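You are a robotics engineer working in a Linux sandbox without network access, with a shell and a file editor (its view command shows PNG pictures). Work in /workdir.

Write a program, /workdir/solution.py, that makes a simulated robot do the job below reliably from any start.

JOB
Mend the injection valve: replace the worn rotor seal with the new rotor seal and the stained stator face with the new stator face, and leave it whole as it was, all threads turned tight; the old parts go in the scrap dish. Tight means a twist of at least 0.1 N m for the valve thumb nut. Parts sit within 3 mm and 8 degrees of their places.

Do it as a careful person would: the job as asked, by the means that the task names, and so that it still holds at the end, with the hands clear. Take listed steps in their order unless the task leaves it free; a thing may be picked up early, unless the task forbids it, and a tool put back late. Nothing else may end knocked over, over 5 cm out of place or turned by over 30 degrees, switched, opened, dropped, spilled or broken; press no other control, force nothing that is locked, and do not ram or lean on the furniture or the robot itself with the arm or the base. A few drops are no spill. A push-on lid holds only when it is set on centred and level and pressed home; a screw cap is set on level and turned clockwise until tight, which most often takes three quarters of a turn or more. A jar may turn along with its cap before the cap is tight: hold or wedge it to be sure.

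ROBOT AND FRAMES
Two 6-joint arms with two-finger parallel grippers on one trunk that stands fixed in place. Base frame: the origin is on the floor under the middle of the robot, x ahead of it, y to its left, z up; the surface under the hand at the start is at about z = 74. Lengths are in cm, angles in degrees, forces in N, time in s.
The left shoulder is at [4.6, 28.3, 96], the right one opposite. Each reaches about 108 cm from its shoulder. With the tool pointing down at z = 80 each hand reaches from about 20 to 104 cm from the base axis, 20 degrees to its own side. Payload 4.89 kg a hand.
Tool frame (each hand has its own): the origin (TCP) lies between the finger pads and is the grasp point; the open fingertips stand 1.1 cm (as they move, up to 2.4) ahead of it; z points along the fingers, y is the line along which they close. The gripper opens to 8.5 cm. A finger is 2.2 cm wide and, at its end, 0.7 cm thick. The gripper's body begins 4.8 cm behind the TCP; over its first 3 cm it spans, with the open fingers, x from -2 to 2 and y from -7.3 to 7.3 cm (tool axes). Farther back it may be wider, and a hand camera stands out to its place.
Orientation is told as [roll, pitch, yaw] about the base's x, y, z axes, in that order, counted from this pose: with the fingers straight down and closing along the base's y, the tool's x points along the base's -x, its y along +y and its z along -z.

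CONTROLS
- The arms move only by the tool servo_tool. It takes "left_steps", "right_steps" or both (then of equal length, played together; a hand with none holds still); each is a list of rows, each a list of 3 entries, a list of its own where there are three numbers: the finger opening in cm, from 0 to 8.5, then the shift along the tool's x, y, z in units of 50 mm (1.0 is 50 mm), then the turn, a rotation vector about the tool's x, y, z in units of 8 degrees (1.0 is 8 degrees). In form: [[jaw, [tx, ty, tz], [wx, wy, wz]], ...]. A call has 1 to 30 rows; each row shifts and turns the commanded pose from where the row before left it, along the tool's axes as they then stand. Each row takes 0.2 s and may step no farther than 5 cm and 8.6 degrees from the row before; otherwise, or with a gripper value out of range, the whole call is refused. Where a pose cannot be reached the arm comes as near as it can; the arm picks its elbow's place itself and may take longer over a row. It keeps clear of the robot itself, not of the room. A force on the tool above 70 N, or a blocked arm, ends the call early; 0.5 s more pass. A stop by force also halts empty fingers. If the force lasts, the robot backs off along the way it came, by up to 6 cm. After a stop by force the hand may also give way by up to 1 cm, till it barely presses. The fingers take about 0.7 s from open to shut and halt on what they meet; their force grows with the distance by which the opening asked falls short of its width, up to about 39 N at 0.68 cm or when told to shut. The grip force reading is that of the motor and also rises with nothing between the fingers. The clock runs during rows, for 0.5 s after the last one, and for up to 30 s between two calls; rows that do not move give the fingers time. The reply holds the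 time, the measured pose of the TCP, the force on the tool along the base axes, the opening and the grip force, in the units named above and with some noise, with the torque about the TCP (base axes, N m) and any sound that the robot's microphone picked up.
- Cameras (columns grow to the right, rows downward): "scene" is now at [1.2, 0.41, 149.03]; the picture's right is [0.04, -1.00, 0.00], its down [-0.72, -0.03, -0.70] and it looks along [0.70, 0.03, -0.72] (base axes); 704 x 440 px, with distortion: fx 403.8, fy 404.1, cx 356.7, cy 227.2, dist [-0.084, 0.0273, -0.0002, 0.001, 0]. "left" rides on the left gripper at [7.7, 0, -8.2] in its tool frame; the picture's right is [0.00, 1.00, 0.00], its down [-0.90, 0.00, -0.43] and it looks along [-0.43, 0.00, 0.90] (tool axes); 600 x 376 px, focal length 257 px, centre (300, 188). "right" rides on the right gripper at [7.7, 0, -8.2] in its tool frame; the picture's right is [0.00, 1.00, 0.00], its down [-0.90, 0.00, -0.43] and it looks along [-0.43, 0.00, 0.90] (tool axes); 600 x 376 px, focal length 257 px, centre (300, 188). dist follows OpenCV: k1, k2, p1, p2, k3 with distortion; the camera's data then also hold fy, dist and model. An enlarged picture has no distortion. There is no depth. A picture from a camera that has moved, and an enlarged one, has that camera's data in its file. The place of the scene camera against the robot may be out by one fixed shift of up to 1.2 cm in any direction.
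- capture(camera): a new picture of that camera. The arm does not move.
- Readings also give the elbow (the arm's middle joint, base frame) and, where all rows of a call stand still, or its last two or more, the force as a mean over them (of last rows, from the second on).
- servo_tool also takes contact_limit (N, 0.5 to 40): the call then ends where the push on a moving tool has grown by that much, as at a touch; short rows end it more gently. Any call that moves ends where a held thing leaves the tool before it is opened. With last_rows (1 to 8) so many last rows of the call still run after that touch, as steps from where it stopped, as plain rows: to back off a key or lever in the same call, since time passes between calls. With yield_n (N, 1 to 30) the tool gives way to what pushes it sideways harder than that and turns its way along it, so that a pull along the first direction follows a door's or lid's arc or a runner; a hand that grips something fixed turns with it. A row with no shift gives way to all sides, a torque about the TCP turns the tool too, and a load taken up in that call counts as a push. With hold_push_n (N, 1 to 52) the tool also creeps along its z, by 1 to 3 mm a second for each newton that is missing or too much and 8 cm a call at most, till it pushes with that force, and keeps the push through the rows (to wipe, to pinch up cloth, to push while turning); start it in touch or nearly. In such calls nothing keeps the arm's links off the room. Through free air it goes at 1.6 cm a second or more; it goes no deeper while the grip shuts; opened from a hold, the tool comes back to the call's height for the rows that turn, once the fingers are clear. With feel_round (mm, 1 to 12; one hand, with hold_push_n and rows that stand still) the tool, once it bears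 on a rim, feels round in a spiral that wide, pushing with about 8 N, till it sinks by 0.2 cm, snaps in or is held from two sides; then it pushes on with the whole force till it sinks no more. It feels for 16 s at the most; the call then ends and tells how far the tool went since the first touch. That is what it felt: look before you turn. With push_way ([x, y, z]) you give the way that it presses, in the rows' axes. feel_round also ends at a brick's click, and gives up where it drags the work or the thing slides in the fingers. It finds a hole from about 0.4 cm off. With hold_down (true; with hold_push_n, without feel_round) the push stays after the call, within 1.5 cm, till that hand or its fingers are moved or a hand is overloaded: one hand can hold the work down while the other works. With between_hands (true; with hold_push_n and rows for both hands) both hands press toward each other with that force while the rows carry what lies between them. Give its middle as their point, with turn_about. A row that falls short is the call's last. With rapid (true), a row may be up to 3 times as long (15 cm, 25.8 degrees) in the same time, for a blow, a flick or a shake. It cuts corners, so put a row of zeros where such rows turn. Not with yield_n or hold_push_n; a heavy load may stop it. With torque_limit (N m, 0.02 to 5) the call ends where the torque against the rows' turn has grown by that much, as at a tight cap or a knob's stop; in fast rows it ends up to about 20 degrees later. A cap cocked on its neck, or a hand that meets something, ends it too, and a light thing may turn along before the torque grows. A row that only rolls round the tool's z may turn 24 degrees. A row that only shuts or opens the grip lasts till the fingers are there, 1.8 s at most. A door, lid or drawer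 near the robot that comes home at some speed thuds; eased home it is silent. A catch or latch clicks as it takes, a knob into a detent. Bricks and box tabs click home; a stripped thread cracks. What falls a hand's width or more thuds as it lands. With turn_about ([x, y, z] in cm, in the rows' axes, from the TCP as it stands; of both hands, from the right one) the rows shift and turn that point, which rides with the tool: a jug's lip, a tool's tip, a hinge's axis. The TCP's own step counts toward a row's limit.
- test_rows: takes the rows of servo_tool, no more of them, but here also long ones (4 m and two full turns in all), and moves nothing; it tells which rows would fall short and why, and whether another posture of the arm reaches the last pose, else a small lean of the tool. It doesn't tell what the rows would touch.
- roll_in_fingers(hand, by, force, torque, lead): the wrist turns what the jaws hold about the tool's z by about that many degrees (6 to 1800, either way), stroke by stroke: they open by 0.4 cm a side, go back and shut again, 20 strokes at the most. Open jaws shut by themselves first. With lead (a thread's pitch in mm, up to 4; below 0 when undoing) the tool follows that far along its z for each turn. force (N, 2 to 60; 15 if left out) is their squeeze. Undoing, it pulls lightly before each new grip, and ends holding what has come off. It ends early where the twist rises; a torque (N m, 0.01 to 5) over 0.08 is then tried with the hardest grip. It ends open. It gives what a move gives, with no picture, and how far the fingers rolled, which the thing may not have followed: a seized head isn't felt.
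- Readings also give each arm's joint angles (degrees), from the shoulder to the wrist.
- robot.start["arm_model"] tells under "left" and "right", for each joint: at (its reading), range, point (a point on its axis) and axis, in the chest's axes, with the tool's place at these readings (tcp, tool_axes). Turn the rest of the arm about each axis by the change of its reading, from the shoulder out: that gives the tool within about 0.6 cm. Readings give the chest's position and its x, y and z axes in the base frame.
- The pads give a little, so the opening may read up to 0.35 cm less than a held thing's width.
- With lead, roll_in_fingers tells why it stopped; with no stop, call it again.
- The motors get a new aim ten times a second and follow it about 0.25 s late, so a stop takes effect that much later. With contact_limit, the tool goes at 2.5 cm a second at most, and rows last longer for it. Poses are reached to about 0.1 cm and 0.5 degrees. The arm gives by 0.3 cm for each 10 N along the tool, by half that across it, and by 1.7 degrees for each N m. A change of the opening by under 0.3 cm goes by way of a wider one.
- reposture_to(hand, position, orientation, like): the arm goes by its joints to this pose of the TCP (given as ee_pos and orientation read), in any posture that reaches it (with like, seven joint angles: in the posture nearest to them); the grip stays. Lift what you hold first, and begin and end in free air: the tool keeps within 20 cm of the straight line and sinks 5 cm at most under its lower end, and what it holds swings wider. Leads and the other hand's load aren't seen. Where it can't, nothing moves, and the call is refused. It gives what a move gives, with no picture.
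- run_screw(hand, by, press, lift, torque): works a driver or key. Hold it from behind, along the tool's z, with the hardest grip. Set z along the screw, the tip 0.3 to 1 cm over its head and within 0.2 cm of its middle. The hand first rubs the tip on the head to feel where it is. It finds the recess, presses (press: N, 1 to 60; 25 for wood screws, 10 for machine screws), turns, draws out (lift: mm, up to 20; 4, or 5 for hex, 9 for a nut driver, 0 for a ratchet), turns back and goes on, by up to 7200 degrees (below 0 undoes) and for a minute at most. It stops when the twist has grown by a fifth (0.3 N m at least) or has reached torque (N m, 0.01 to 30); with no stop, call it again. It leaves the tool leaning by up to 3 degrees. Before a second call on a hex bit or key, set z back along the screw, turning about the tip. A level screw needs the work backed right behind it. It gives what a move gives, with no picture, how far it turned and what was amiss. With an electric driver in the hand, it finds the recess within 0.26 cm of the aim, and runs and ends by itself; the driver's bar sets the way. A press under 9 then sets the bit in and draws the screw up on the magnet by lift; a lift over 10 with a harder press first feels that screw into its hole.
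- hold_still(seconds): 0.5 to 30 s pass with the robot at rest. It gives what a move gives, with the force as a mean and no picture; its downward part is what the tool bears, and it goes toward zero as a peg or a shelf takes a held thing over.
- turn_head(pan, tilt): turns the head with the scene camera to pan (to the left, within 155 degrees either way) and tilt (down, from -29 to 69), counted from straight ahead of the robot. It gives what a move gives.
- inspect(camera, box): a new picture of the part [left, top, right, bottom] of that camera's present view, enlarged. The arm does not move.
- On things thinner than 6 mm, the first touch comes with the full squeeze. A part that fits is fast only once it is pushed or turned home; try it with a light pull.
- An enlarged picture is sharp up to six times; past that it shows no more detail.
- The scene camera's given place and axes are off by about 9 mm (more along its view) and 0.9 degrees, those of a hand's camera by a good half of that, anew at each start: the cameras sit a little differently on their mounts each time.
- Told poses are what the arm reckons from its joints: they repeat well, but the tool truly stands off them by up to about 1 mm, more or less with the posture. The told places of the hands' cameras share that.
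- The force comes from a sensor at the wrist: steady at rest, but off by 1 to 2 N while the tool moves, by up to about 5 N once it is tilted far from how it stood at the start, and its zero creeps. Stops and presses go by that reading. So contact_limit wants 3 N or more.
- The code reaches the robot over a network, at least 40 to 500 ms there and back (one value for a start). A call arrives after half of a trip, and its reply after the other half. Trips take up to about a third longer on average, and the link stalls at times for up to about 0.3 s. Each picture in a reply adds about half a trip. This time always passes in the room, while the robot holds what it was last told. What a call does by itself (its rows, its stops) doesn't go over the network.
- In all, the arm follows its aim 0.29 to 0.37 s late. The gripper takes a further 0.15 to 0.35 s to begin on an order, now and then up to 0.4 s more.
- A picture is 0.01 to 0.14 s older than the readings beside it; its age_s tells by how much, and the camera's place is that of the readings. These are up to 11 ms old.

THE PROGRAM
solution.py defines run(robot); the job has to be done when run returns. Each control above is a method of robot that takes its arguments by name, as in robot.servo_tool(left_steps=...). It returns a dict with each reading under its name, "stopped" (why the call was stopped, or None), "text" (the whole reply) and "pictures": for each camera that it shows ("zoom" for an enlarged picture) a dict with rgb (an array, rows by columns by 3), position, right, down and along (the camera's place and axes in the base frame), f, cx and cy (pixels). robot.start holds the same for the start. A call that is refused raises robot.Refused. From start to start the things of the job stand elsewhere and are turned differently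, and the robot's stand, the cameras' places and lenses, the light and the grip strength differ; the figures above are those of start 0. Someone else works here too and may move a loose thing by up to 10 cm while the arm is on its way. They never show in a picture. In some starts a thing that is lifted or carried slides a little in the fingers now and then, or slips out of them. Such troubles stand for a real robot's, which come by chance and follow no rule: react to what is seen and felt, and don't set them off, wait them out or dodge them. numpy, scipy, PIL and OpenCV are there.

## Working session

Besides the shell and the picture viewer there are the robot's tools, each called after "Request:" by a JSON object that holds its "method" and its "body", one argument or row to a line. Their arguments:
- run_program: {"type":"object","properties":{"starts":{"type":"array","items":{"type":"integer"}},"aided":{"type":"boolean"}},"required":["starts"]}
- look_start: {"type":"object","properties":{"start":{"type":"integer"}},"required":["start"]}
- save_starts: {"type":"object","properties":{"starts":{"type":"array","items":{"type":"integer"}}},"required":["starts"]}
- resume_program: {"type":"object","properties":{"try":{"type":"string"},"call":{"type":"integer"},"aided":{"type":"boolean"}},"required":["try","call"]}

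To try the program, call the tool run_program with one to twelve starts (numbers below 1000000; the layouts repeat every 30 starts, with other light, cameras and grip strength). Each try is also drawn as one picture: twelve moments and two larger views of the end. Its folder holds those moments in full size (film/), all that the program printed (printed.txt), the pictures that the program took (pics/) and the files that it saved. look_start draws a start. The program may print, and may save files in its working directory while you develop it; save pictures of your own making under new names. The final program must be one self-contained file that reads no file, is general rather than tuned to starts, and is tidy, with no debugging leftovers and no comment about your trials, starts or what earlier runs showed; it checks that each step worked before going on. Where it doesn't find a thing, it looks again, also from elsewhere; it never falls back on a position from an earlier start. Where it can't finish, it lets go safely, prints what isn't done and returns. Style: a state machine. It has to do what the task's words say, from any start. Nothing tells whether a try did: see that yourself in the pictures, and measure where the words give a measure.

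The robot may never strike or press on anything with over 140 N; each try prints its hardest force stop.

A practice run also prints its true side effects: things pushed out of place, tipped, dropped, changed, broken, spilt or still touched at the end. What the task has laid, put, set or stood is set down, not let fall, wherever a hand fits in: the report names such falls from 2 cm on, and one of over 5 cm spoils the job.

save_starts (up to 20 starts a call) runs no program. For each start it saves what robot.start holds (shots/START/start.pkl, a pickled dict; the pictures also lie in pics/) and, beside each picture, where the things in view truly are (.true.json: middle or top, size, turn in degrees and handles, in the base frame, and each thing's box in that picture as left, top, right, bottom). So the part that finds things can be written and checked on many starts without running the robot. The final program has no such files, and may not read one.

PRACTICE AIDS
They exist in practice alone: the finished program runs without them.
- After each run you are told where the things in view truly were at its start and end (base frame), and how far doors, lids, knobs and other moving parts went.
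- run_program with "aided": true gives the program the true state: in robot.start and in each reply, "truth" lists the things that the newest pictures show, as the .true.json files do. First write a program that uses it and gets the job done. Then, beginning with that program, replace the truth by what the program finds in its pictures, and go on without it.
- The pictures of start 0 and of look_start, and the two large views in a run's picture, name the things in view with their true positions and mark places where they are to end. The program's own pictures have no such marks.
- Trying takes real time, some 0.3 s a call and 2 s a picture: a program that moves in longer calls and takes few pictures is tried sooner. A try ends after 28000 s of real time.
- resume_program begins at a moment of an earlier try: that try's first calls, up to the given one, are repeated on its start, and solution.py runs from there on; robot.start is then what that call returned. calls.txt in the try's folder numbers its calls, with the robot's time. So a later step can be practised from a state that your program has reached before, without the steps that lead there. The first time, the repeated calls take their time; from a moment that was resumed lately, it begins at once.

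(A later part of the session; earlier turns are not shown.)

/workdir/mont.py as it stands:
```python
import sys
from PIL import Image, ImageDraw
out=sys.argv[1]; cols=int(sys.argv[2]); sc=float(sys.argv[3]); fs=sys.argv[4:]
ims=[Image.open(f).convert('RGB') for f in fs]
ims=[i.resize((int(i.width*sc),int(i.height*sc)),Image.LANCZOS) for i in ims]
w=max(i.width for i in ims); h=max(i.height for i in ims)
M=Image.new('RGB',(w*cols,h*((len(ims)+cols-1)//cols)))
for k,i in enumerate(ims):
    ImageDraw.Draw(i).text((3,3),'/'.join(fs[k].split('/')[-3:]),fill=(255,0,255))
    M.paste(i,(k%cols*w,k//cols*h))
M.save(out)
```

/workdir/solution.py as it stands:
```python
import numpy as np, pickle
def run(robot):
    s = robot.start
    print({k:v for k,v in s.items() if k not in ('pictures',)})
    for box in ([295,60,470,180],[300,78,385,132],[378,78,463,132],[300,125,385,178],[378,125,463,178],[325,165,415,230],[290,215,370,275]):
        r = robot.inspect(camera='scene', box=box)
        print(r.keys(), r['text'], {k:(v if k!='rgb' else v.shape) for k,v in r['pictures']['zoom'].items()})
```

View /tmp/m.png

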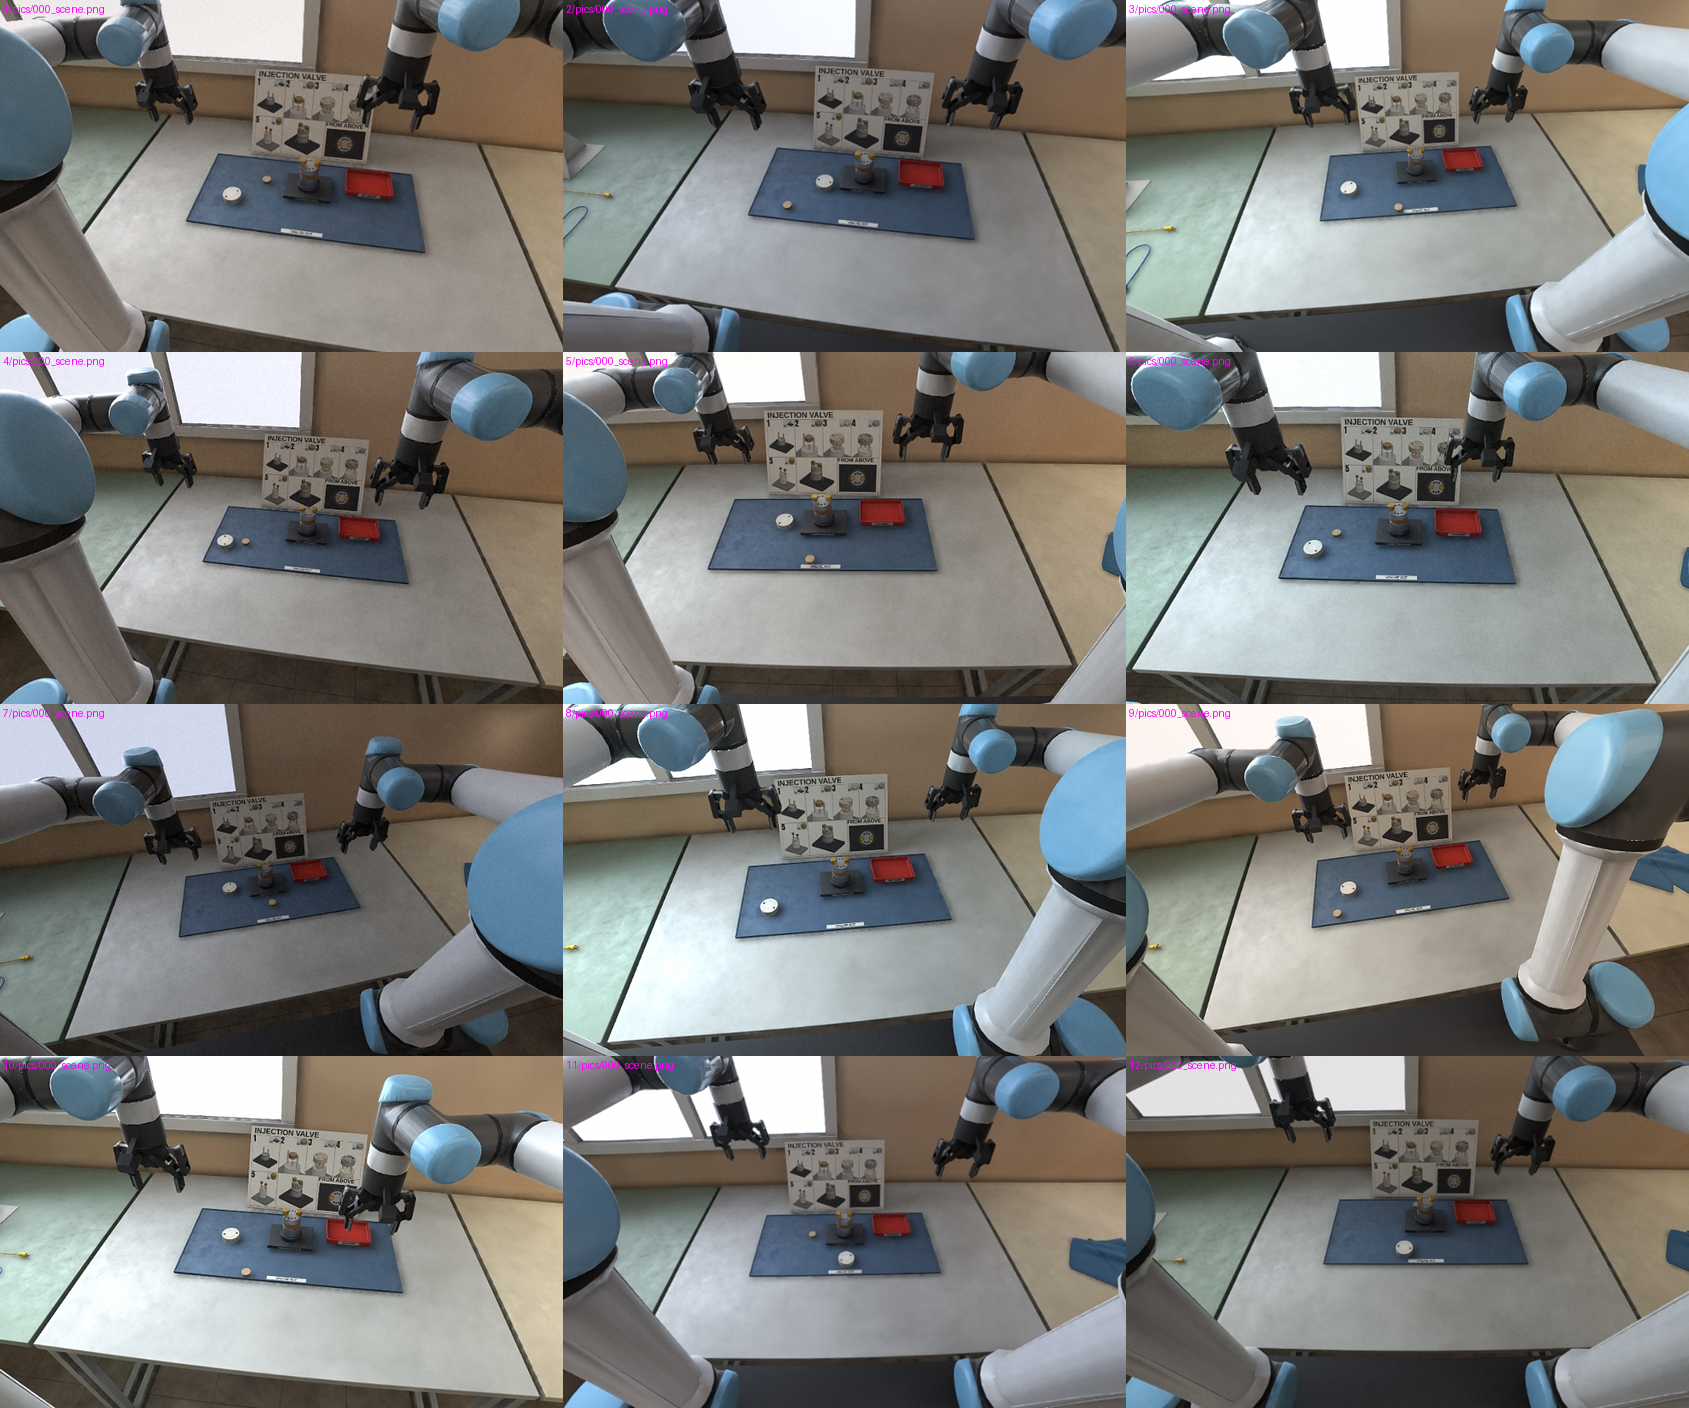

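```bash
cd /workdir; mkdir -p dev; cat > dev/base.py <<'EOF'
import numpy as np, pickle, time
from scipy.spatial.transform import Rotation as Rot
R0=np.diag([-1.,1,-1])
def down(yaw): return Rot.from_euler('z',yaw,degrees=True).as_matrix()@R0
class B:
    def __init__(s,robot):
        s.r=robot; s.last=robot.start; s.jaw={h:8.5 for h in('left','right')}; s.log=[]
    def call(s,name,**k):
        t=time.time(); r=getattr(s.r,name)(**k)
        if 'left_ee_pos' in r: s.last=r
        s.dt=time.time()-t
        return r
    def pose(s,h):
        return np.array(s.last[h+'_ee_pos']), Rot.from_euler('xyz',s.last[h+'_orientation'],degrees=True).as_matrix()@R0
    def rows(s,h,p1,R1,jaw,step=3.,ang=8.):
        p0,R=s.pose(h); rv=Rot.from_matrix(R.T@R1).as_rotvec()
        n=max(1,int(np.ceil(max(np.linalg.norm(p1-p0)/step,np.degrees(np.linalg.norm(rv))/ang))))
        rows=[]; d=(p1-p0)/n
        for i in range(n):
            rows.append([jaw,list(R.T@d/5),list(np.degrees(rv)/n/8)]); R=R@Rot.from_rotvec(rv/n).as_matrix()
        return rows
    def go(s,h,p,yaw,jaw=None,step=3.,**k):
        if jaw is not None: s.jaw[h]=jaw
        rows=s.rows(h,np.array(p,float),down(yaw) if np.isscalar(yaw) else yaw,s.jaw[h],step)
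        for i in range(0,len(rows),30): r=s.call('servo_tool',**{h+'_steps':rows[i:i+30]},**k)
        s.show(h,'go %s'%np.round(p,2),r); return r
    def grip(s,h,jaw,n=1):
        s.jaw[h]=jaw
        r=s.call('servo_tool',**{h+'_steps':[[jaw,[0,0,0],[0,0,0]]]*n}); s.show(h,'grip %s'%jaw,r); return r
    def show(s,h,tag,r):
        extra=[l for l in r['text'].split('\n') if not l.startswith(('left_','right_','chest','head','time'))]
        print(tag,'t',r['time'],'(%.1f)'%s.dt,r[h+'_ee_pos'],r[h+'_orientation'],'F',r[h+'_contact_force'],'M',r[h+'_moment'],'w',r[h+'_grip_width'],r[h+'_grip_force'],r['stopped'],list(r.get('pictures',{})),extra)
    def truth(s,r,*names):
        for t in r.get('truth',[]):
            if not names or any(n in t['name'] for n in names): print('    T',t['name'],t.get('centre'),t.get('yaw'),t.get('tilt'),t.get('foot_top_z'))
EOF
cat > dev/e1.py <<'EOF'
def run(robot):
    b=B(robot); h='left'
    r=b.go(h,[76.5,2.1,95],0); print(r.keys()); print(r['text'])
    b.go(h,[76.5,2.1,95],0)
    r=b.call('capture',camera=h); print(r['text'],r.keys(),b.dt)
    r=b.call('inspect',camera=h,box=[200,100,400,225]); print(r['text'],b.dt)
    b.go(h,[76.5,2.1,95],90,jaw=3.0)
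    b.go(h,[76.5,2.1,95],90)
    r=b.call('capture',camera=h)
    b.go(h,[76.5,2.1,88.6],90,step=2)
    b.go(h,[76.5,2.1,88.6],90,step=2)
    r=b.call('capture',camera=h); b.truth(r,'nut')
    r=b.call('roll_in_fingers',hand=h,by=-360,force=20,lead=-1.0); b.show(h,'roll',r)
    r=b.call('capture',camera=h); b.truth(r,'nut')
    r=b.call('inspect',camera=h,box=[200,215,400,340])
EOF
cat dev/base.py dev/e1.py > solution.py
```

```text
(no output)
```

Request:
{"method": "run_program", "body": {
  "starts": [0],
  "aided": true
}}

```text
start 0: the program ran to its end; ended at 47 s after 13 calls; force stops 0; side effects: none; picture: runs/003_start0/film.png
truly, at the start (base frame, cm): new rotor seal middle [70.3, 14.9, 75.2], turned -44.0 degrees; new stator face middle [61.9, 6.8, 75.6], turned 148.0 degrees; valve stator middle [76.5, 0.0, 84.5], turned -90.0 degrees; valve thumb nut middle [76.5, 2.1, 86.4], turned -90.0 degrees; valve thumb nut middle [76.5, -2.1, 86.4], turned -90.0 degrees; stained stator face middle [76.5, 0.0, 82.6], turned -90.0 degrees; scrap dish top [81.0, -19.5, 75.0], turned -90.0 degrees
truly, at the end (base frame, cm): new rotor seal middle [70.3, 14.9, 75.2], turned -44.0 degrees; new stator face middle [61.9, 6.8, 75.6], turned 148.0 degrees; valve stator middle [76.5, 0.0, 84.5], turned -90.0 degrees; valve thumb nut middle [76.5, 2.1, 86.5], turned -90.0 degrees; valve thumb nut middle [76.5, -2.1, 86.4], turned -90.0 degrees; stained stator face middle [76.5, 0.0, 82.6], turned -90.0 degrees; scrap dish top [81.0, -19.5, 75.0], turned -90.0 degrees; valve body middle [76.5, 0.0, 80.7], turned -90.0 degrees; valve kit tray middle [73.5, 0.0, 74.5], turned -90.0 degrees; injection valve leaflet middle [101.0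, -1.7, 87.3], turned -90.0 degrees; scrap dish middle [81.0, -19.5, 75.8], turned -90.0 degrees
t_grip_force', 'right_joint angles', 'right_elbow', "left joints allow a turn about the tool's z of", 'chest position', 'chest axes', 'head pan, tilt', 'truth', 'pictures'])
time: 3.4
left_ee_pos: [76.43, 2.03, 95.0]
left_orientation: [0.1, 0.1, 0.0]
left_contact_force: [0.1, -0.1, -0.2]
left_moment: [0.01, 0.0, -0.01]
left_grip_width: 8.52
left_grip_force: 0.1
left_joint angles: [20.1, 47.1, 0.0, 51.3, 98.3, 90.1, 20.1]
left_elbow: [35.02, 30.71, 124.91]
right_ee_pos: [52.3, -20.09, 111.99]
right_orientation: [0.0, -0.1, 0.0]
right_contact_force: [-0.5, 0.3, -0.5]
right_moment: [-0.05, -0.05, 0.0]
right_grip_width: 8.52
right_grip_force: 0.0
right_joint angles: [10.2, 0.4, 0.0, 93.0, 93.5, 90.0, 10.1]
right_elbow: [6.21, -41.29, 138.51]
left joints allow a turn about the tool's z of: [190.0, -150.0]
chest position: [-0.0, -0.0, 96.0]
chest axes: [[1.0, -0.0001, 0.0], [0.0001, 1.0, 0.0], [0.0, 0.0, 1.0]]
head pan, tilt: [2.4, 45.7]
go [76.5  2.1 95. ] t 4.4 (0.6) [76.54, 2.08, 94.99] [0.0, 0.0, 0.0] F [-0.5, -0.4, 0.4] M [0.06, -0.06, -0.01] w 8.52 0.1 None [] ["left joints allow a turn about the tool's z of: [190.0, -150.0]"]
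taken dict_keys(['stopped', 'text', 'taken', 'truth', 'pictures']) 0.7918863296508789
3.00 times; it has an f, cx and cy of its own 0.7136905193328857
go [76.5  2.1 95. ] t 8.4 (2.0) [76.54, 2.14, 95.08] [0.1, 0.0, 90.2] F [-0.4, -0.2, 0.4] M [0.03, -0.05, -0.05] w 2.99 0.0 None [] ["left joints allow a turn about the tool's z of: [280.0, -60.0]"]
go [76.5  2.1 95. ] t 9.4 (1.2) [76.54, 2.14, 94.95] [0.0, 0.0, 90.1] F [-0.2, 0.2, 0.1] M [-0.03, -0.02, -0.02] w 2.99 0.1 None [] ["left joints allow a turn about the tool's z of: [280.0, -60.0]"]
go [76.5  2.1 88.6] t 11.4 (1.2) [76.48, 2.04, 88.58] [0.0, 0.0, 89.6] F [-0.6, 0.7, -0.1] M [-0.08, -0.09, -0.01] w 2.99 0.1 None [] ["left joints allow a turn about the tool's z of: [280.0, -60.0]"]
go [76.5  2.1 88.6] t 12.4 (0.7) [76.47, 2.08, 88.57] [0.0, 0.0, 90.1] F [0.0, 0.3, 0.2] M [-0.03, 0.01, 0.0] w 2.99 0.1 None [] ["left joints allow a turn about the tool's z of: [280.0, -60.0]"]
    T valve thumb nut [76.5, 2.1, 86.4] -90.0 0 [85.5, 87.4]
    T valve thumb nut [76.5, -2.1, 86.4] -90.0 0 [85.5, 87.4]
roll t 46.2 (58.0) [76.52, 2.15, 88.68] [-0.1, -0.3, 90.1] F [-0.2, 0.4, -0.8] M [-0.05, -0.04, -0.03] w 3.08 0.1 None [] ['fingers rolled: -360.0', 'strokes: 3']
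    T valve thumb nut [76.5, 2.1, 86.5] -90.0 0 [85.6, 87.5]
    T valve thumb nut [76.5, -2.1, 86.4] -90.0 0 [85.5, 87.4]
```

```bash
cd /workdir; ls runs/003_start0/pics; cat runs/003_start0/calls.txt; python3 mont.py /tmp/m.png 2 1.2 runs/003_start0/pics/00[1-9]*.png; head -3 runs/003_start0/printed.txt
```

```text
000_left.json
000_left.png
000_right.json
000_right.png
000_scene.json
000_scene.png
003_left.json
003_left.png
004_zoom.json
004_zoom.png
008_left.json
008_left.png
011_left.json
011_left.png
014_left.json
014_left.png
015_zoom.json
015_zoom.png
1 3.4 s servo_tool
2 4.4 s servo_tool
3 4.7 s capture
4 5.0 s inspect
5 8.4 s servo_tool
6 9.4 s servo_tool
7 9.6 s capture
8 11.4 s servo_tool
9 12.4 s servo_tool
10 12.7 s capture
11 46.2 s roll_in_fingers
12 46.4 s capture
13 46.8 s inspect
go [76.5  2.1 95. ] t 3.4 (1.8) [76.43, 2.03, 95.0] [0.1, 0.1, 0.0] F [0.1, -0.1, -0.2] M [0.01, 0.0, -0.01] w 8.52 0.1 None [] ["left joints allow a turn about the tool's z of: [190.0, -150.0]"]
dict_keys(['stopped', 'text', 'time', 'left_ee_pos', 'left_orientation', 'left_contact_force', 'left_moment', 'left_grip_width', 'left_grip_force', 'left_joint angles', 'left_elbow', 'right_ee_pos', 'right_orientation', 'right_contact_force', 'right_moment', 'right_grip_width', 'right_grip_force', 'right_joint angles', 'right_elbow', "left joints allow a turn about the tool's z of", 'chest position', 'chest axes', 'head pan, tilt', 'truth', 'pictures'])
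time: 3.4
```

View /tmp/m.png

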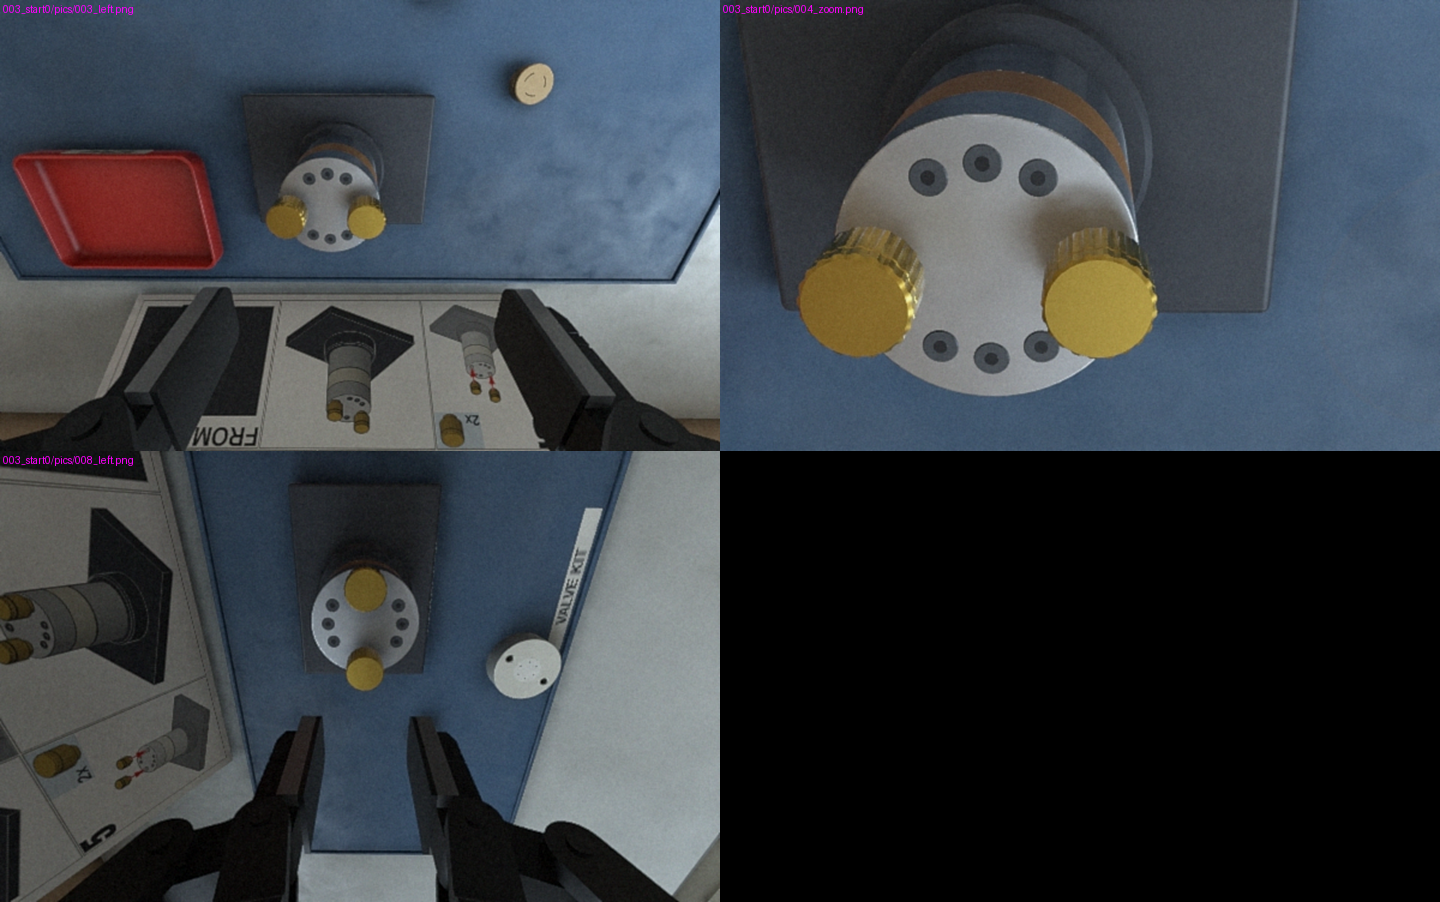

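```bash
cd /workdir; cat > dev/e2.py <<'EOF'
def run(robot):
    b=B(robot); h='left'; b.jaw[h]=3.0
    for i in range(8):
        r=b.call('roll_in_fingers',hand=h,by=-720,force=20,lead=-1.0); b.show(h,'roll',r)
        rr=b.call('capture',camera=h); b.truth(rr,'nut')
        if r[h+'_grip_force']>3: break
    r=b.call('inspect',camera=h,box=[200,215,400,340])
    r=b.call('inspect',camera='scene',box=[325,165,415,230])
EOF
cat dev/base.py dev/e2.py > solution.py
```

```text
(no output)
```

Request:
{"method": "resume_program", "body": {
  "try": "003_start0",
  "call": 11,
  "aided": true
}}

```text
start 0: the program ran to its end; ended at 204 s after 8 calls; force stops 0; side effects: iv nut0 is still touched; picture: runs/004_start0/film.png
truly, at the start (base frame, cm): new rotor seal middle [70.3, 14.9, 75.2], turned -44.0 degrees; new stator face middle [61.9, 6.8, 75.6], turned 148.0 degrees; valve stator middle [76.5, 0.0, 84.5], turned -90.0 degrees; valve thumb nut middle [76.5, 2.1, 86.4], turned -90.0 degrees; valve thumb nut middle [76.5, -2.1, 86.4], turned -90.0 degrees; stained stator face middle [76.5, 0.0, 82.6], turned -90.0 degrees; scrap dish top [81.0, -19.5, 75.0], turned -90.0 degrees
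truly, at the end (base frame, cm): new rotor seal middle [70.3, 14.9, 75.2], turned -44.0 degrees; new stator face middle [61.9, 6.8, 75.6], turned 148.0 degrees; valve stator middle [76.5, 0.0, 84.5], turned -90.0 degrees; valve thumb nut middle [76.5, 2.1, 87.5], turned -50.0 degrees; valve thumb nut middle [76.5, -2.1, 86.4], turned -90.0 degrees; stained stator face middle [76.5, 0.0, 82.6], turned -90.0 degrees; scrap dish top [81.0, -19.5, 75.0], turned -90.0 degrees; valve body middle [76.5, 0.0, 80.7], turned -90.0 degrees; valve kit tray middle [73.5, 0.0, 74.5], turned -90.0 degrees; injection valve leaflet middle [101.0, -1.7, 87.3], turned -90.0 degrees; scrap dish middle [81.0, -19.5, 75.8], turned -90.0 degrees
roll t 108.7 (80.2) [76.56, 2.08, 88.8] [0.7, -0.2, 90.4] F [-0.7, -0.3, -1.0] M [0.05, -0.09, -0.02] w 3.08 0.1 None [] ['fingers rolled: -720.0', 'strokes: 5']
    T valve thumb nut [76.5, 2.1, 86.7] -90.0 0 [85.8, 87.7]
    T valve thumb nut [76.5, -2.1, 86.4] -90.0 0 [85.5, 87.4]
roll t 170.9 (88.6) [76.57, 2.12, 88.98] [0.6, 0.6, 89.7] F [-0.1, 0.6, -1.2] M [-0.08, -0.02, -0.02] w 3.08 0.2 None [] ['fingers rolled: -720.0', 'strokes: 5']
    T valve thumb nut [76.5, 2.1, 86.9] -90.0 0 [86.0, 87.9]
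    T valve thumb nut [76.5, -2.1, 86.4] -90.0 0 [85.5, 87.4]
roll t 203.3 (53.3) [76.55, 2.08, 89.59] [0.4, 0.4, 129.5] F [-1.2, -0.1, -0.8] M [0.0, -0.16, -0.03] w 2.01 38.8 it has come off its thread and is still held [] ['fingers rolled: -400.0', 'strokes: 3', 'stopped: it has come off its thread and is still held']
    T valve thumb nut [76.5, 2.1, 87.5] -50.0 1 [86.6, 88.5]
    T valve thumb nut [76.5, -2.1, 86.4] -90.0 0 [85.5, 87.4]
```

```bash
cd /workdir; ls runs/004_start0/pics; python3 mont.py /tmp/m.png 2 1 $(ls runs/004_start0/pics/*.png | tail -3)
```

```text
017_left.json
017_left.png
020_left.json
020_left.png
023_left.json
023_left.png
024_zoom.json
024_zoom.png
025_zoom.json
025_zoom.png
```

View /tmp/m.png

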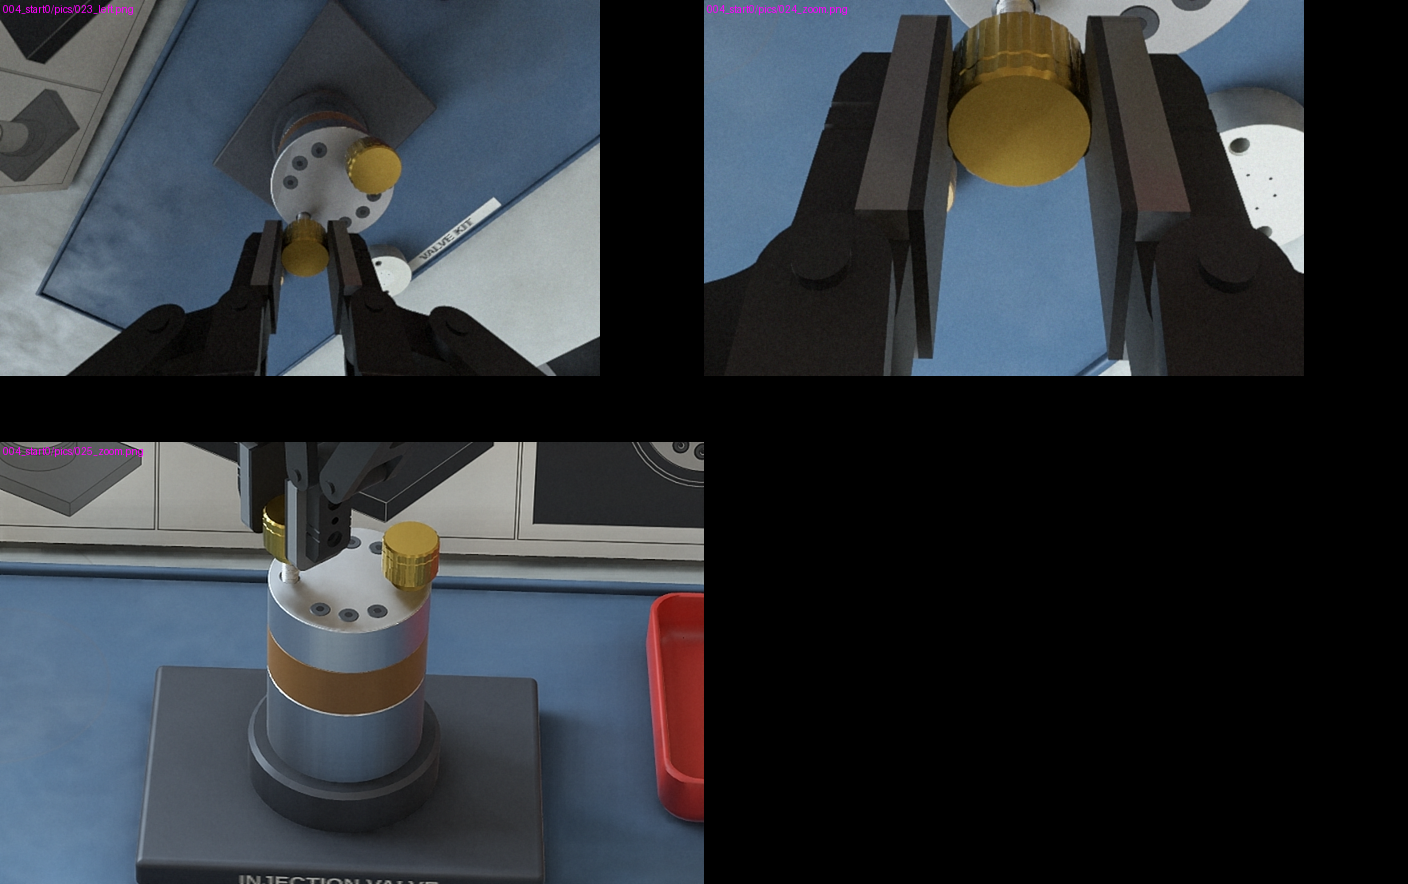

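```bash
cd /workdir; cat runs/004_start0/calls.txt | tail -8; cat > dev/e3.py <<'EOF'
def run(robot):
    b=B(robot); h='left'; b.jaw[h]=0.0
    b.go(h,[76.55,2.08,92],129.5,step=1.5)
    for i in range(3): b.grip(h,0.0)
    for i in range(3):
        r=b.call('servo_tool',left_steps=[[0,[0.01,0,0],[0,0,0]]]); b.show(h,'x+.05',r)
    for i in range(3): b.go(h,[76.5,2.1,92],130)
    b.go(h,[64,-6,92],0)
    b.go(h,[64,-6,79],0)
    r=b.go(h,[64,-6,76.5],0,step=0.3,contact_limit=4)
    r=b.call('capture',camera=h); b.truth(r,'nut')
    b.grip(h,3.0)
    r=b.call('capture',camera=h); b.truth(r,'nut')
    b.go(h,[64,-6,92],0)
    r=b.call('capture',camera=h); b.truth(r,'nut')
    b.go(h,[76.5,-2.1,92],-150)
    b.go(h,[76.5,-2.1,88.4],-150,step=1.5)
    for k in range(3):
        b.grip(h,0.0)
        r=b.call('servo_tool',left_steps=[[0,[0,0,0],[0,0,-2.99]]]*12); b.show(h,'turn',r)
        b.grip(h,2.9)
        r=b.call('servo_tool',left_steps=[[2.9,[0,0,0],[0,0,2.99]]]*12); b.show(h,'back',r)
    r=b.call('capture',camera=h); b.truth(r,'nut')
EOF
cat dev/base.py dev/e3.py > solution.py
```

```text
12 108.7 s roll_in_fingers
13 108.9 s capture
14 170.9 s roll_in_fingers
15 171.2 s capture
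16 203.3 s roll_in_fingers
17 203.5 s capture
18 203.8 s inspect
19 204.2 s inspect
```

Request:
{"method": "resume_program", "body": {
  "try": "004_start0",
  "call": 16,
  "aided": true
}}

```text
start 0: the program ran to its end; ended at 262 s after 33 calls; force stops 0; side effects: none; picture: runs/005_start0/film.png
truly, at the start (base frame, cm): new rotor seal middle [70.3, 14.9, 75.2], turned -44.0 degrees; new stator face middle [61.9, 6.8, 75.6], turned 148.0 degrees; valve stator middle [76.5, 0.0, 84.5], turned -90.0 degrees; valve thumb nut middle [76.5, 2.1, 86.4], turned -90.0 degrees; valve thumb nut middle [76.5, -2.1, 86.4], turned -90.0 degrees; stained stator face middle [76.5, 0.0, 82.6], turned -90.0 degrees; scrap dish top [81.0, -19.5, 75.0], turned -90.0 degrees
truly, at the end (base frame, cm): new rotor seal middle [70.3, 14.9, 75.2], turned -44.0 degrees; new stator face middle [61.9, 6.8, 75.6], turned 148.0 degrees; valve stator middle [76.5, 0.0, 84.5], turned -90.0 degrees; valve thumb nut middle [64.1, -6.0, 75.5], turned -179.0 degrees; valve thumb nut middle [76.5, -2.1, 86.7], turned 52.0 degrees; stained stator face middle [76.5, 0.0, 82.6], turned -90.0 degrees; scrap dish top [81.0, -19.5, 75.0], turned -90.0 degrees; valve body middle [76.5, 0.0, 80.7], turned -90.0 degrees; valve kit tray middle [73.5, 0.0, 74.5], turned -90.0 degrees; scrap dish middle [81.0, -19.5, 75.8], turned -90.0 degrees; injection valve leaflet middle [101.0, -1.7, 87.3], turned -90.0 degrees
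0.0 None [] ["left joints allow a turn about the tool's z of: [40.0, -300.0]"]
grip 0.0 t 234.5 (3.0) [76.46, -2.1, 88.43] [0.2, 0.0, -150.1] F [-0.9, 0.4, -0.4] M [-0.11, -0.15, -0.04] w 1.96 38.7 None [] ["left joints allow a turn about the tool's z of: [40.0, -300.0]"]
turn t 237.7 (12.8) [76.45, -2.01, 88.51] [0.0, 0.0, 137.1] F [-1.4, 3.8, 2.5] M [-0.16, -0.11, -0.04] w 1.96 38.8 None [] ["left joints allow a turn about the tool's z of: [330.0, -10.0]"]
grip 2.9 t 239.2 (3.7) [76.44, -2.16, 88.37] [0.0, -0.1, 137.0] F [-0.4, 0.7, -0.7] M [-0.11, -0.03, -0.02] w 2.92 0.1 None [] ["left joints allow a turn about the tool's z of: [330.0, -10.0]"]
back t 242.4 (4.2) [76.45, -2.15, 88.39] [0.1, 0.0, -150.2] F [-0.6, -0.1, -0.2] M [0.01, -0.09, -0.02] w 2.92 0.1 None [] ["left joints allow a turn about the tool's z of: [40.0, -300.0]"]
grip 0.0 t 243.9 (3.4) [76.47, -2.1, 88.37] [0.0, 0.0, -150.1] F [-1.7, 1.9, 0.0] M [0.02, -0.09, -0.02] w 1.96 38.9 None [] ["left joints allow a turn about the tool's z of: [40.0, -300.0]"]
turn t 247.1 (12.3) [76.46, -2.0, 88.45] [-0.1, -0.1, 137.3] F [-1.2, 3.3, 0.3] M [-0.18, -0.1, -0.03] w 1.96 38.8 None [] ["left joints allow a turn about the tool's z of: [330.0, -10.0]"]
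grip 2.9 t 248.6 (3.5) [76.46, -2.13, 88.43] [0.0, 0.1, 137.2] F [-0.4, 0.4, -0.1] M [-0.07, -0.06, -0.01] w 2.96 0.1 None [] ["left joints allow a turn about the tool's z of: [330.0, -10.0]"]
back t 251.8 (3.3) [76.46, -2.12, 88.38] [0.1, -0.3, -150.2] F [-0.5, -0.4, -0.3] M [0.06, -0.06, -0.02] w 2.96 0.1 None [] ["left joints allow a turn about the tool's z of: [40.0, -300.0]"]
grip 0.0 t 253.5 (4.2) [76.46, -2.09, 88.4] [0.1, -0.3, -150.1] F [-0.5, 0.4, -0.4] M [0.06, 0.0, -0.03] w 2.01 38.9 None [] ["left joints allow a turn about the tool's z of: [40.0, -300.0]"]
turn t 256.7 (13.2) [76.46, -2.01, 88.48] [-0.1, 0.0, 137.2] F [-1.6, 2.5, 2.3] M [0.18, -0.05, -0.03] w 2.01 38.3 None [] ["left joints allow a turn about the tool's z of: [330.0, -10.0]"]
grip 2.9 t 258.2 (2.4) [76.48, -2.1, 88.36] [-0.1, 0.0, 136.8] F [-0.8, 0.5, -0.3] M [-0.07, -0.12, -0.02] w 2.87 0.2 None [] ["left joints allow a turn about the tool's z of: [330.0, -10.0]"]
back t 261.4 (2.8) [76.48, -2.1, 88.38] [0.1, -0.1, -150.1] F [-1.2, 0.3, -0.4] M [-0.04, -0.17, 0.0] w 2.87 0.0 None [] ["left joints allow a turn about the tool's z of: [40.0, -300.0]"]
    T valve thumb nut [64.1, -6.0, 75.5] -179.0 0 [74.6, 76.5]
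    T valve thumb nut [76.5, -2.1, 86.7] 52.0 0 [85.7, 87.6]
```

```bash
cd /workdir; cat runs/005_start0/printed.txt | cut -c1-210 | sed 's/\["left joints allow a turn about the tool.s z of//'
```

```text
go [76.55  2.08 92.  ] t 204.6 (2.6) [76.53, 2.09, 91.97] [0.1, 0.0, 129.5] F [-0.9, -0.2, -1.1] M [0.03, -0.11, -0.02] w 2.01 38.2 None [] : [320.0, -20.0]"]
grip 0.0 t 205.6 (1.5) [76.53, 2.08, 91.98] [0.1, 0.0, 129.5] F [-0.6, 0.0, -1.1] M [-0.01, -0.08, -0.02] w 2.01 38.7 None [] : [320.0, -20.0]"]
grip 0.0 t 206.7 (1.6) [76.53, 2.08, 91.98] [0.1, 0.0, 129.5] F [-0.1, 0.0, -1.0] M [-0.01, -0.01, -0.01] w 2.01 39.1 None [] : [320.0, -20.0]"]
grip 0.0 t 207.8 (2.3) [76.53, 2.08, 91.98] [0.1, 0.0, 129.5] F [-0.8, -0.4, -1.1] M [0.04, -0.11, -0.02] w 2.01 38.5 None [] : [320.0, -20.0]"]
x+.05 t 208.9 (1.7) [76.53, 2.08, 91.98] [0.1, 0.0, 129.5] F [-0.6, -0.2, -1.3] M [0.02, -0.08, -0.01] w 2.01 38.5 None [] : [320.0, -20.0]"]
x+.05 t 209.9 (1.8) [76.64, 1.97, 91.97] [0.1, 0.0, 129.5] F [-0.4, -0.5, -1.7] M [0.07, -0.06, -0.01] w 2.01 39.1 None [] : [320.0, -20.0]"]
x+.05 t 211.0 (1.8) [76.65, 1.97, 91.99] [0.1, 0.0, 129.5] F [-0.6, 0.2, -1.5] M [-0.03, -0.1, -0.01] w 2.01 38.8 None [] : [320.0, -20.0]"]
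go [76.5  2.1 92. ] t 212.0 (1.9) [76.47, 2.15, 92.06] [0.1, 0.0, 130.0] F [-0.8, 0.9, -1.3] M [-0.11, -0.11, -0.02] w 2.01 38.8 None [] : [320.0, -20.0]"]
go [76.5  2.1 92. ] t 213.1 (1.7) [76.5, 2.0, 91.94] [0.1, 0.0, 130.0] F [-0.7, 0.3, -0.8] M [-0.05, -0.09, -0.01] w 2.01 38.8 None [] : [320.0, -20.0]"]
go [76.5  2.1 92. ] t 214.1 (1.8) [76.49, 2.13, 92.04] [0.1, 0.0, 130.0] F [-0.9, 0.3, -1.1] M [-0.04, -0.12, -0.01] w 2.01 38.4 None [] : [320.0, -20.0]"]
go [64 -6 92] t 218.4 (8.6) [64.03, -5.95, 91.91] [0.3, -0.5, -0.1] F [-0.1, 1.2, -0.8] M [-0.17, -0.01, -0.03] w 2.01 38.7 None [] : [200.0, -140.0]"]
go [64 -6 79] t 220.4 (3.6) [64.02, -5.97, 79.03] [0.3, 0.1, -0.1] F [-0.7, 0.7, -1.7] M [-0.11, -0.1, -0.01] w 2.01 38.9 None [] : [200.0, -140.0]"]
go [64.  -6.  76.5] t 222.6 (4.4) [63.97, -6.0, 77.62] [-0.2, 0.1, -0.1] F [-0.3, 0.3, 0.6] M [-0.03, -0.03, -0.01] w 2.01 39.3 stopped in row 7 (left hand): the force on the tool changed by as much as was aske
    T valve thumb nut [64.0, -6.0, 75.6] -179.0 1 [74.6, 76.5]
    T valve thumb nut [76.5, -2.1, 86.4] -90.0 0 [85.5, 87.4]
grip 3.0 t 224.4 (3.2) [63.97, -6.0, 77.61] [-0.2, 0.1, -0.1] F [-0.6, 0.5, -0.1] M [-0.08, -0.07, 0.0] w 2.99 0.1 None [] : [200.0, -140.0]"]
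    T valve thumb nut [64.1, -6.0, 75.5] -179.0 0 [74.6, 76.5]
    T valve thumb nut [76.5, -2.1, 86.4] -90.0 0 [85.5, 87.4]
go [64 -6 92] t 226.6 (2.4) [63.97, -6.0, 91.99] [-0.2, 0.0, -0.1] F [-1.1, 0.6, -0.3] M [-0.08, -0.17, -0.03] w 2.99 0.0 None [] : [200.0, -140.0]"]
    T valve thumb nut [64.1, -6.0, 75.5] -179.0 0 [74.6, 76.5]
    T valve thumb nut [76.5, -2.1, 86.4] -90.0 0 [85.5, 87.4]
go [76.5 -2.1 92. ] t 231.6 (5.1) [76.52, -2.05, 92.01] [-0.3, 0.1, -149.7] F [-1.7, 0.5, -0.5] M [-0.09, -0.22, -0.02] w 2.99 0.1 None [] : [40.0, -300.0]"]
go [76.5 -2.1 88.4] t 233.0 (1.6) [76.53, -2.06, 88.41] [0.1, -0.1, -150.1] F [-0.3, 0.5, -0.1] M [-0.08, -0.04, -0.02] w 2.99 0.0 None [] : [40.0, -300.0]"]
grip 0.0 t 234.5 (3.0) [76.46, -2.1, 88.43] [0.2, 0.0, -150.1] F [-0.9, 0.4, -0.4] M [-0.11, -0.15, -0.04] w 1.96 38.7 None [] : [40.0, -300.0]"]
turn t 237.7 (12.8) [76.45, -2.01, 88.51] [0.0, 0.0, 137.1] F [-1.4, 3.8, 2.5] M [-0.16, -0.11, -0.04] w 1.96 38.8 None [] : [330.0, -10.0]"]
grip 2.9 t 239.2 (3.7) [76.44, -2.16, 88.37] [0.0, -0.1, 137.0] F [-0.4, 0.7, -0.7] M [-0.11, -0.03, -0.02] w 2.92 0.1 None [] : [330.0, -10.0]"]
back t 242.4 (4.2) [76.45, -2.15, 88.39] [0.1, 0.0, -150.2] F [-0.6, -0.1, -0.2] M [0.01, -0.09, -0.02] w 2.92 0.1 None [] : [40.0, -300.0]"]
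grip 0.0 t 243.9 (3.4) [76.47, -2.1, 88.37] [0.0, 0.0, -150.1] F [-1.7, 1.9, 0.0] M [0.02, -0.09, -0.02] w 1.96 38.9 None [] : [40.0, -300.0]"]
turn t 247.1 (12.3) [76.46, -2.0, 88.45] [-0.1, -0.1, 137.3] F [-1.2, 3.3, 0.3] M [-0.18, -0.1, -0.03] w 1.96 38.8 None [] : [330.0, -10.0]"]
grip 2.9 t 248.6 (3.5) [76.46, -2.13, 88.43] [0.0, 0.1, 137.2] F [-0.4, 0.4, -0.1] M [-0.07, -0.06, -0.01] w 2.96 0.1 None [] : [330.0, -10.0]"]
back t 251.8 (3.3) [76.46, -2.12, 88.38] [0.1, -0.3, -150.2] F [-0.5, -0.4, -0.3] M [0.06, -0.06, -0.02] w 2.96 0.1 None [] : [40.0, -300.0]"]
grip 0.0 t 253.5 (4.2) [76.46, -2.09, 88.4] [0.1, -0.3, -150.1] F [-0.5, 0.4, -0.4] M [0.06, 0.0, -0.03] w 2.01 38.9 None [] : [40.0, -300.0]"]
turn t 256.7 (13.2) [76.46, -2.01, 88.48] [-0.1, 0.0, 137.2] F [-1.6, 2.5, 2.3] M [0.18, -0.05, -0.03] w 2.01 38.3 None [] : [330.0, -10.0]"]
grip 2.9 t 258.2 (2.4) [76.48, -2.1, 88.36] [-0.1, 0.0, 136.8] F [-0.8, 0.5, -0.3] M [-0.07, -0.12, -0.02] w 2.87 0.2 None [] : [330.0, -10.0]"]
back t 261.4 (2.8) [76.48, -2.1, 88.38] [0.1, -0.1, -150.1] F [-1.2, 0.3, -0.4] M [-0.04, -0.17, 0.0] w 2.87 0.0 None [] : [40.0, -300.0]"]
    T valve thumb nut [64.1, -6.0, 75.5] -179.0 0 [74.6, 76.5]
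    T valve thumb nut [76.5, -2.1, 86.7] 52.0 0 [85.7, 87.6]
```

```bash
cd /workdir; python3 - <<'EOF'
s=open('dev/base.py').read()
s=s.replace("""if not l.startswith(('left_','right_','chest','head','time'))]""","""if not l.startswith(('left_','right_','chest','head','time','left joints','right joints','stopped'))]""")
s=s.replace("""r['stopped'],list(r.get('pictures',{})),extra)""","""(r['stopped'] or '')[:60],extra or '')""")
s+='''
    def zoom(s,h,box=(200,170,400,295)):
        return s.call('inspect',camera=h,box=list(box))
    def go2(s,h,p,yaw,**k):
        s.go(h,p,yaw,**k)
        for i in range(3):
            e=np.array(p)-s.pose(h)[0]
            if np.linalg.norm(e[:2])<0.05: break
            s.go(h,s.pose(h)[0]+0.7*e,yaw)
'''
open('dev/base.py','w').write(s)
EOF
tail -3 runs/005_start0/calls.txt
cat > dev/e4.py <<'EOF'
def run(robot):
    b=B(robot); h='left'; b.jaw[h]=2.9
    Z=[0,0,0]
    for k in range(7):
        b.grip(h,0.0)
        r=b.call('servo_tool',left_steps=[[0,Z,[0,0,-2.99]]]*12+[[0,[0,0,-0.06],Z]]+[[0,Z,Z]]*2); b.show(h,'turn',r)
        if r[h+'_contact_force'][2]>-2.5: break
        r=b.call('servo_tool',left_steps=[[0,[0,0,0.06-0.016],Z]]+[[2.9,Z,Z]]); b.show(h,'open',r)
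        r=b.call('servo_tool',left_steps=[[2.9,Z,[0,0,2.99]]]*12); b.show(h,'back',r)
    r=b.call('capture',camera=h); b.truth(r,'nut')
    b.go(h,[76.5,-2.1,92],137,step=1.5)
    b.go(h,[64,-12,92],0)
    b.go(h,[64,-12,79],0)
    r=b.go(h,[64,-12,76.5],0,step=0.3,contact_limit=4)
    b.grip(h,3.0)
    b.go(h,[64,-12,93],0,jaw=3)
    b.go(h,[76.5,0,93],0,jaw=7.5)
    b.zoom(h,(200,120,400,245))
    b.go(h,[76.5,0,93],90)
    b.zoom(h,(200,120,400,245))
    b.go2(h,[76.5,0,85.9],90,step=2)
    b.grip(h,0)
    b.zoom(h,(170,180,430,343))
    b.go(h,[76.5,0,91],90,step=0.7)
    r=b.zoom(h,(170,180,430,343)); b.truth(r,'stator')
    b.go(h,[64,-20,91],90)
    b.go(h,[64,-20,78],90)
    r=b.go(h,[64,-20,75.5],90,step=0.3,contact_limit=4)
    b.grip(h,7.5)
    b.go(h,[64,-20,93],90)
    r=b.call('capture',camera=h); b.truth(r,'stator','nut')
    b.go(h,[76.5,0,93],90)
    b.zoom(h,(200,100,400,225))
    b.go2(h,[76.5,0,83.9],90,step=2)
    b.grip(h,0)
    b.zoom(h,(170,180,430,343))
    b.go(h,[76.5,0,91],90,step=0.7)
    r=b.zoom(h,(170,120,430,283)); b.truth(r,'stator','seal')
    b.go(h,[81,-16.5,91],90)
    b.go(h,[81,-16.5,78.5],90)
    r=b.go(h,[81,-16.5,75.5],90,step=0.3,contact_limit=4)
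    b.grip(h,6.8)
    b.go(h,[81,-16.5,93],90)
    r=b.call('capture',camera=h); b.truth(r,'stator','nut')
    b.go(h,[76.5,0,93],90,jaw=4.5)
    b.zoom(h,(200,100,400,225))
    b.go(h,[76.5,0,93],0)
    b.zoom(h,(200,100,400,225))
    b.go(h,[76.5,0,93],90)
    b.go2(h,[76.5,0,84.25],90,step=2)
    b.grip(h,0)
    b.zoom(h)
    b.go(h,[76.5,0,91],90,step=0.7)
    r=b.zoom(h,(170,120,430,283)); b.truth(r,'stator','seal')
    b.go(h,[81,-23,91],90)
    b.go(h,[81,-23,78.5],90)
    r=b.go(h,[81,-23,75.5],90,step=0.3,contact_limit=4)
    b.grip(h,4)
    b.go(h,[81,-23,93],90)
    r=b.call('capture',camera=h); b.truth(r,'stator','seal')
    b.go(h,[76.5,0,91],0)
    b.zoom(h,(220,110,380,210))
    b.call('inspect',camera='scene',box=[335,165,405,230])
EOF
cat dev/base.py dev/e4.py > solution.py
```

```text
47 258.2 s servo_tool
48 261.4 s servo_tool
49 261.7 s capture
```

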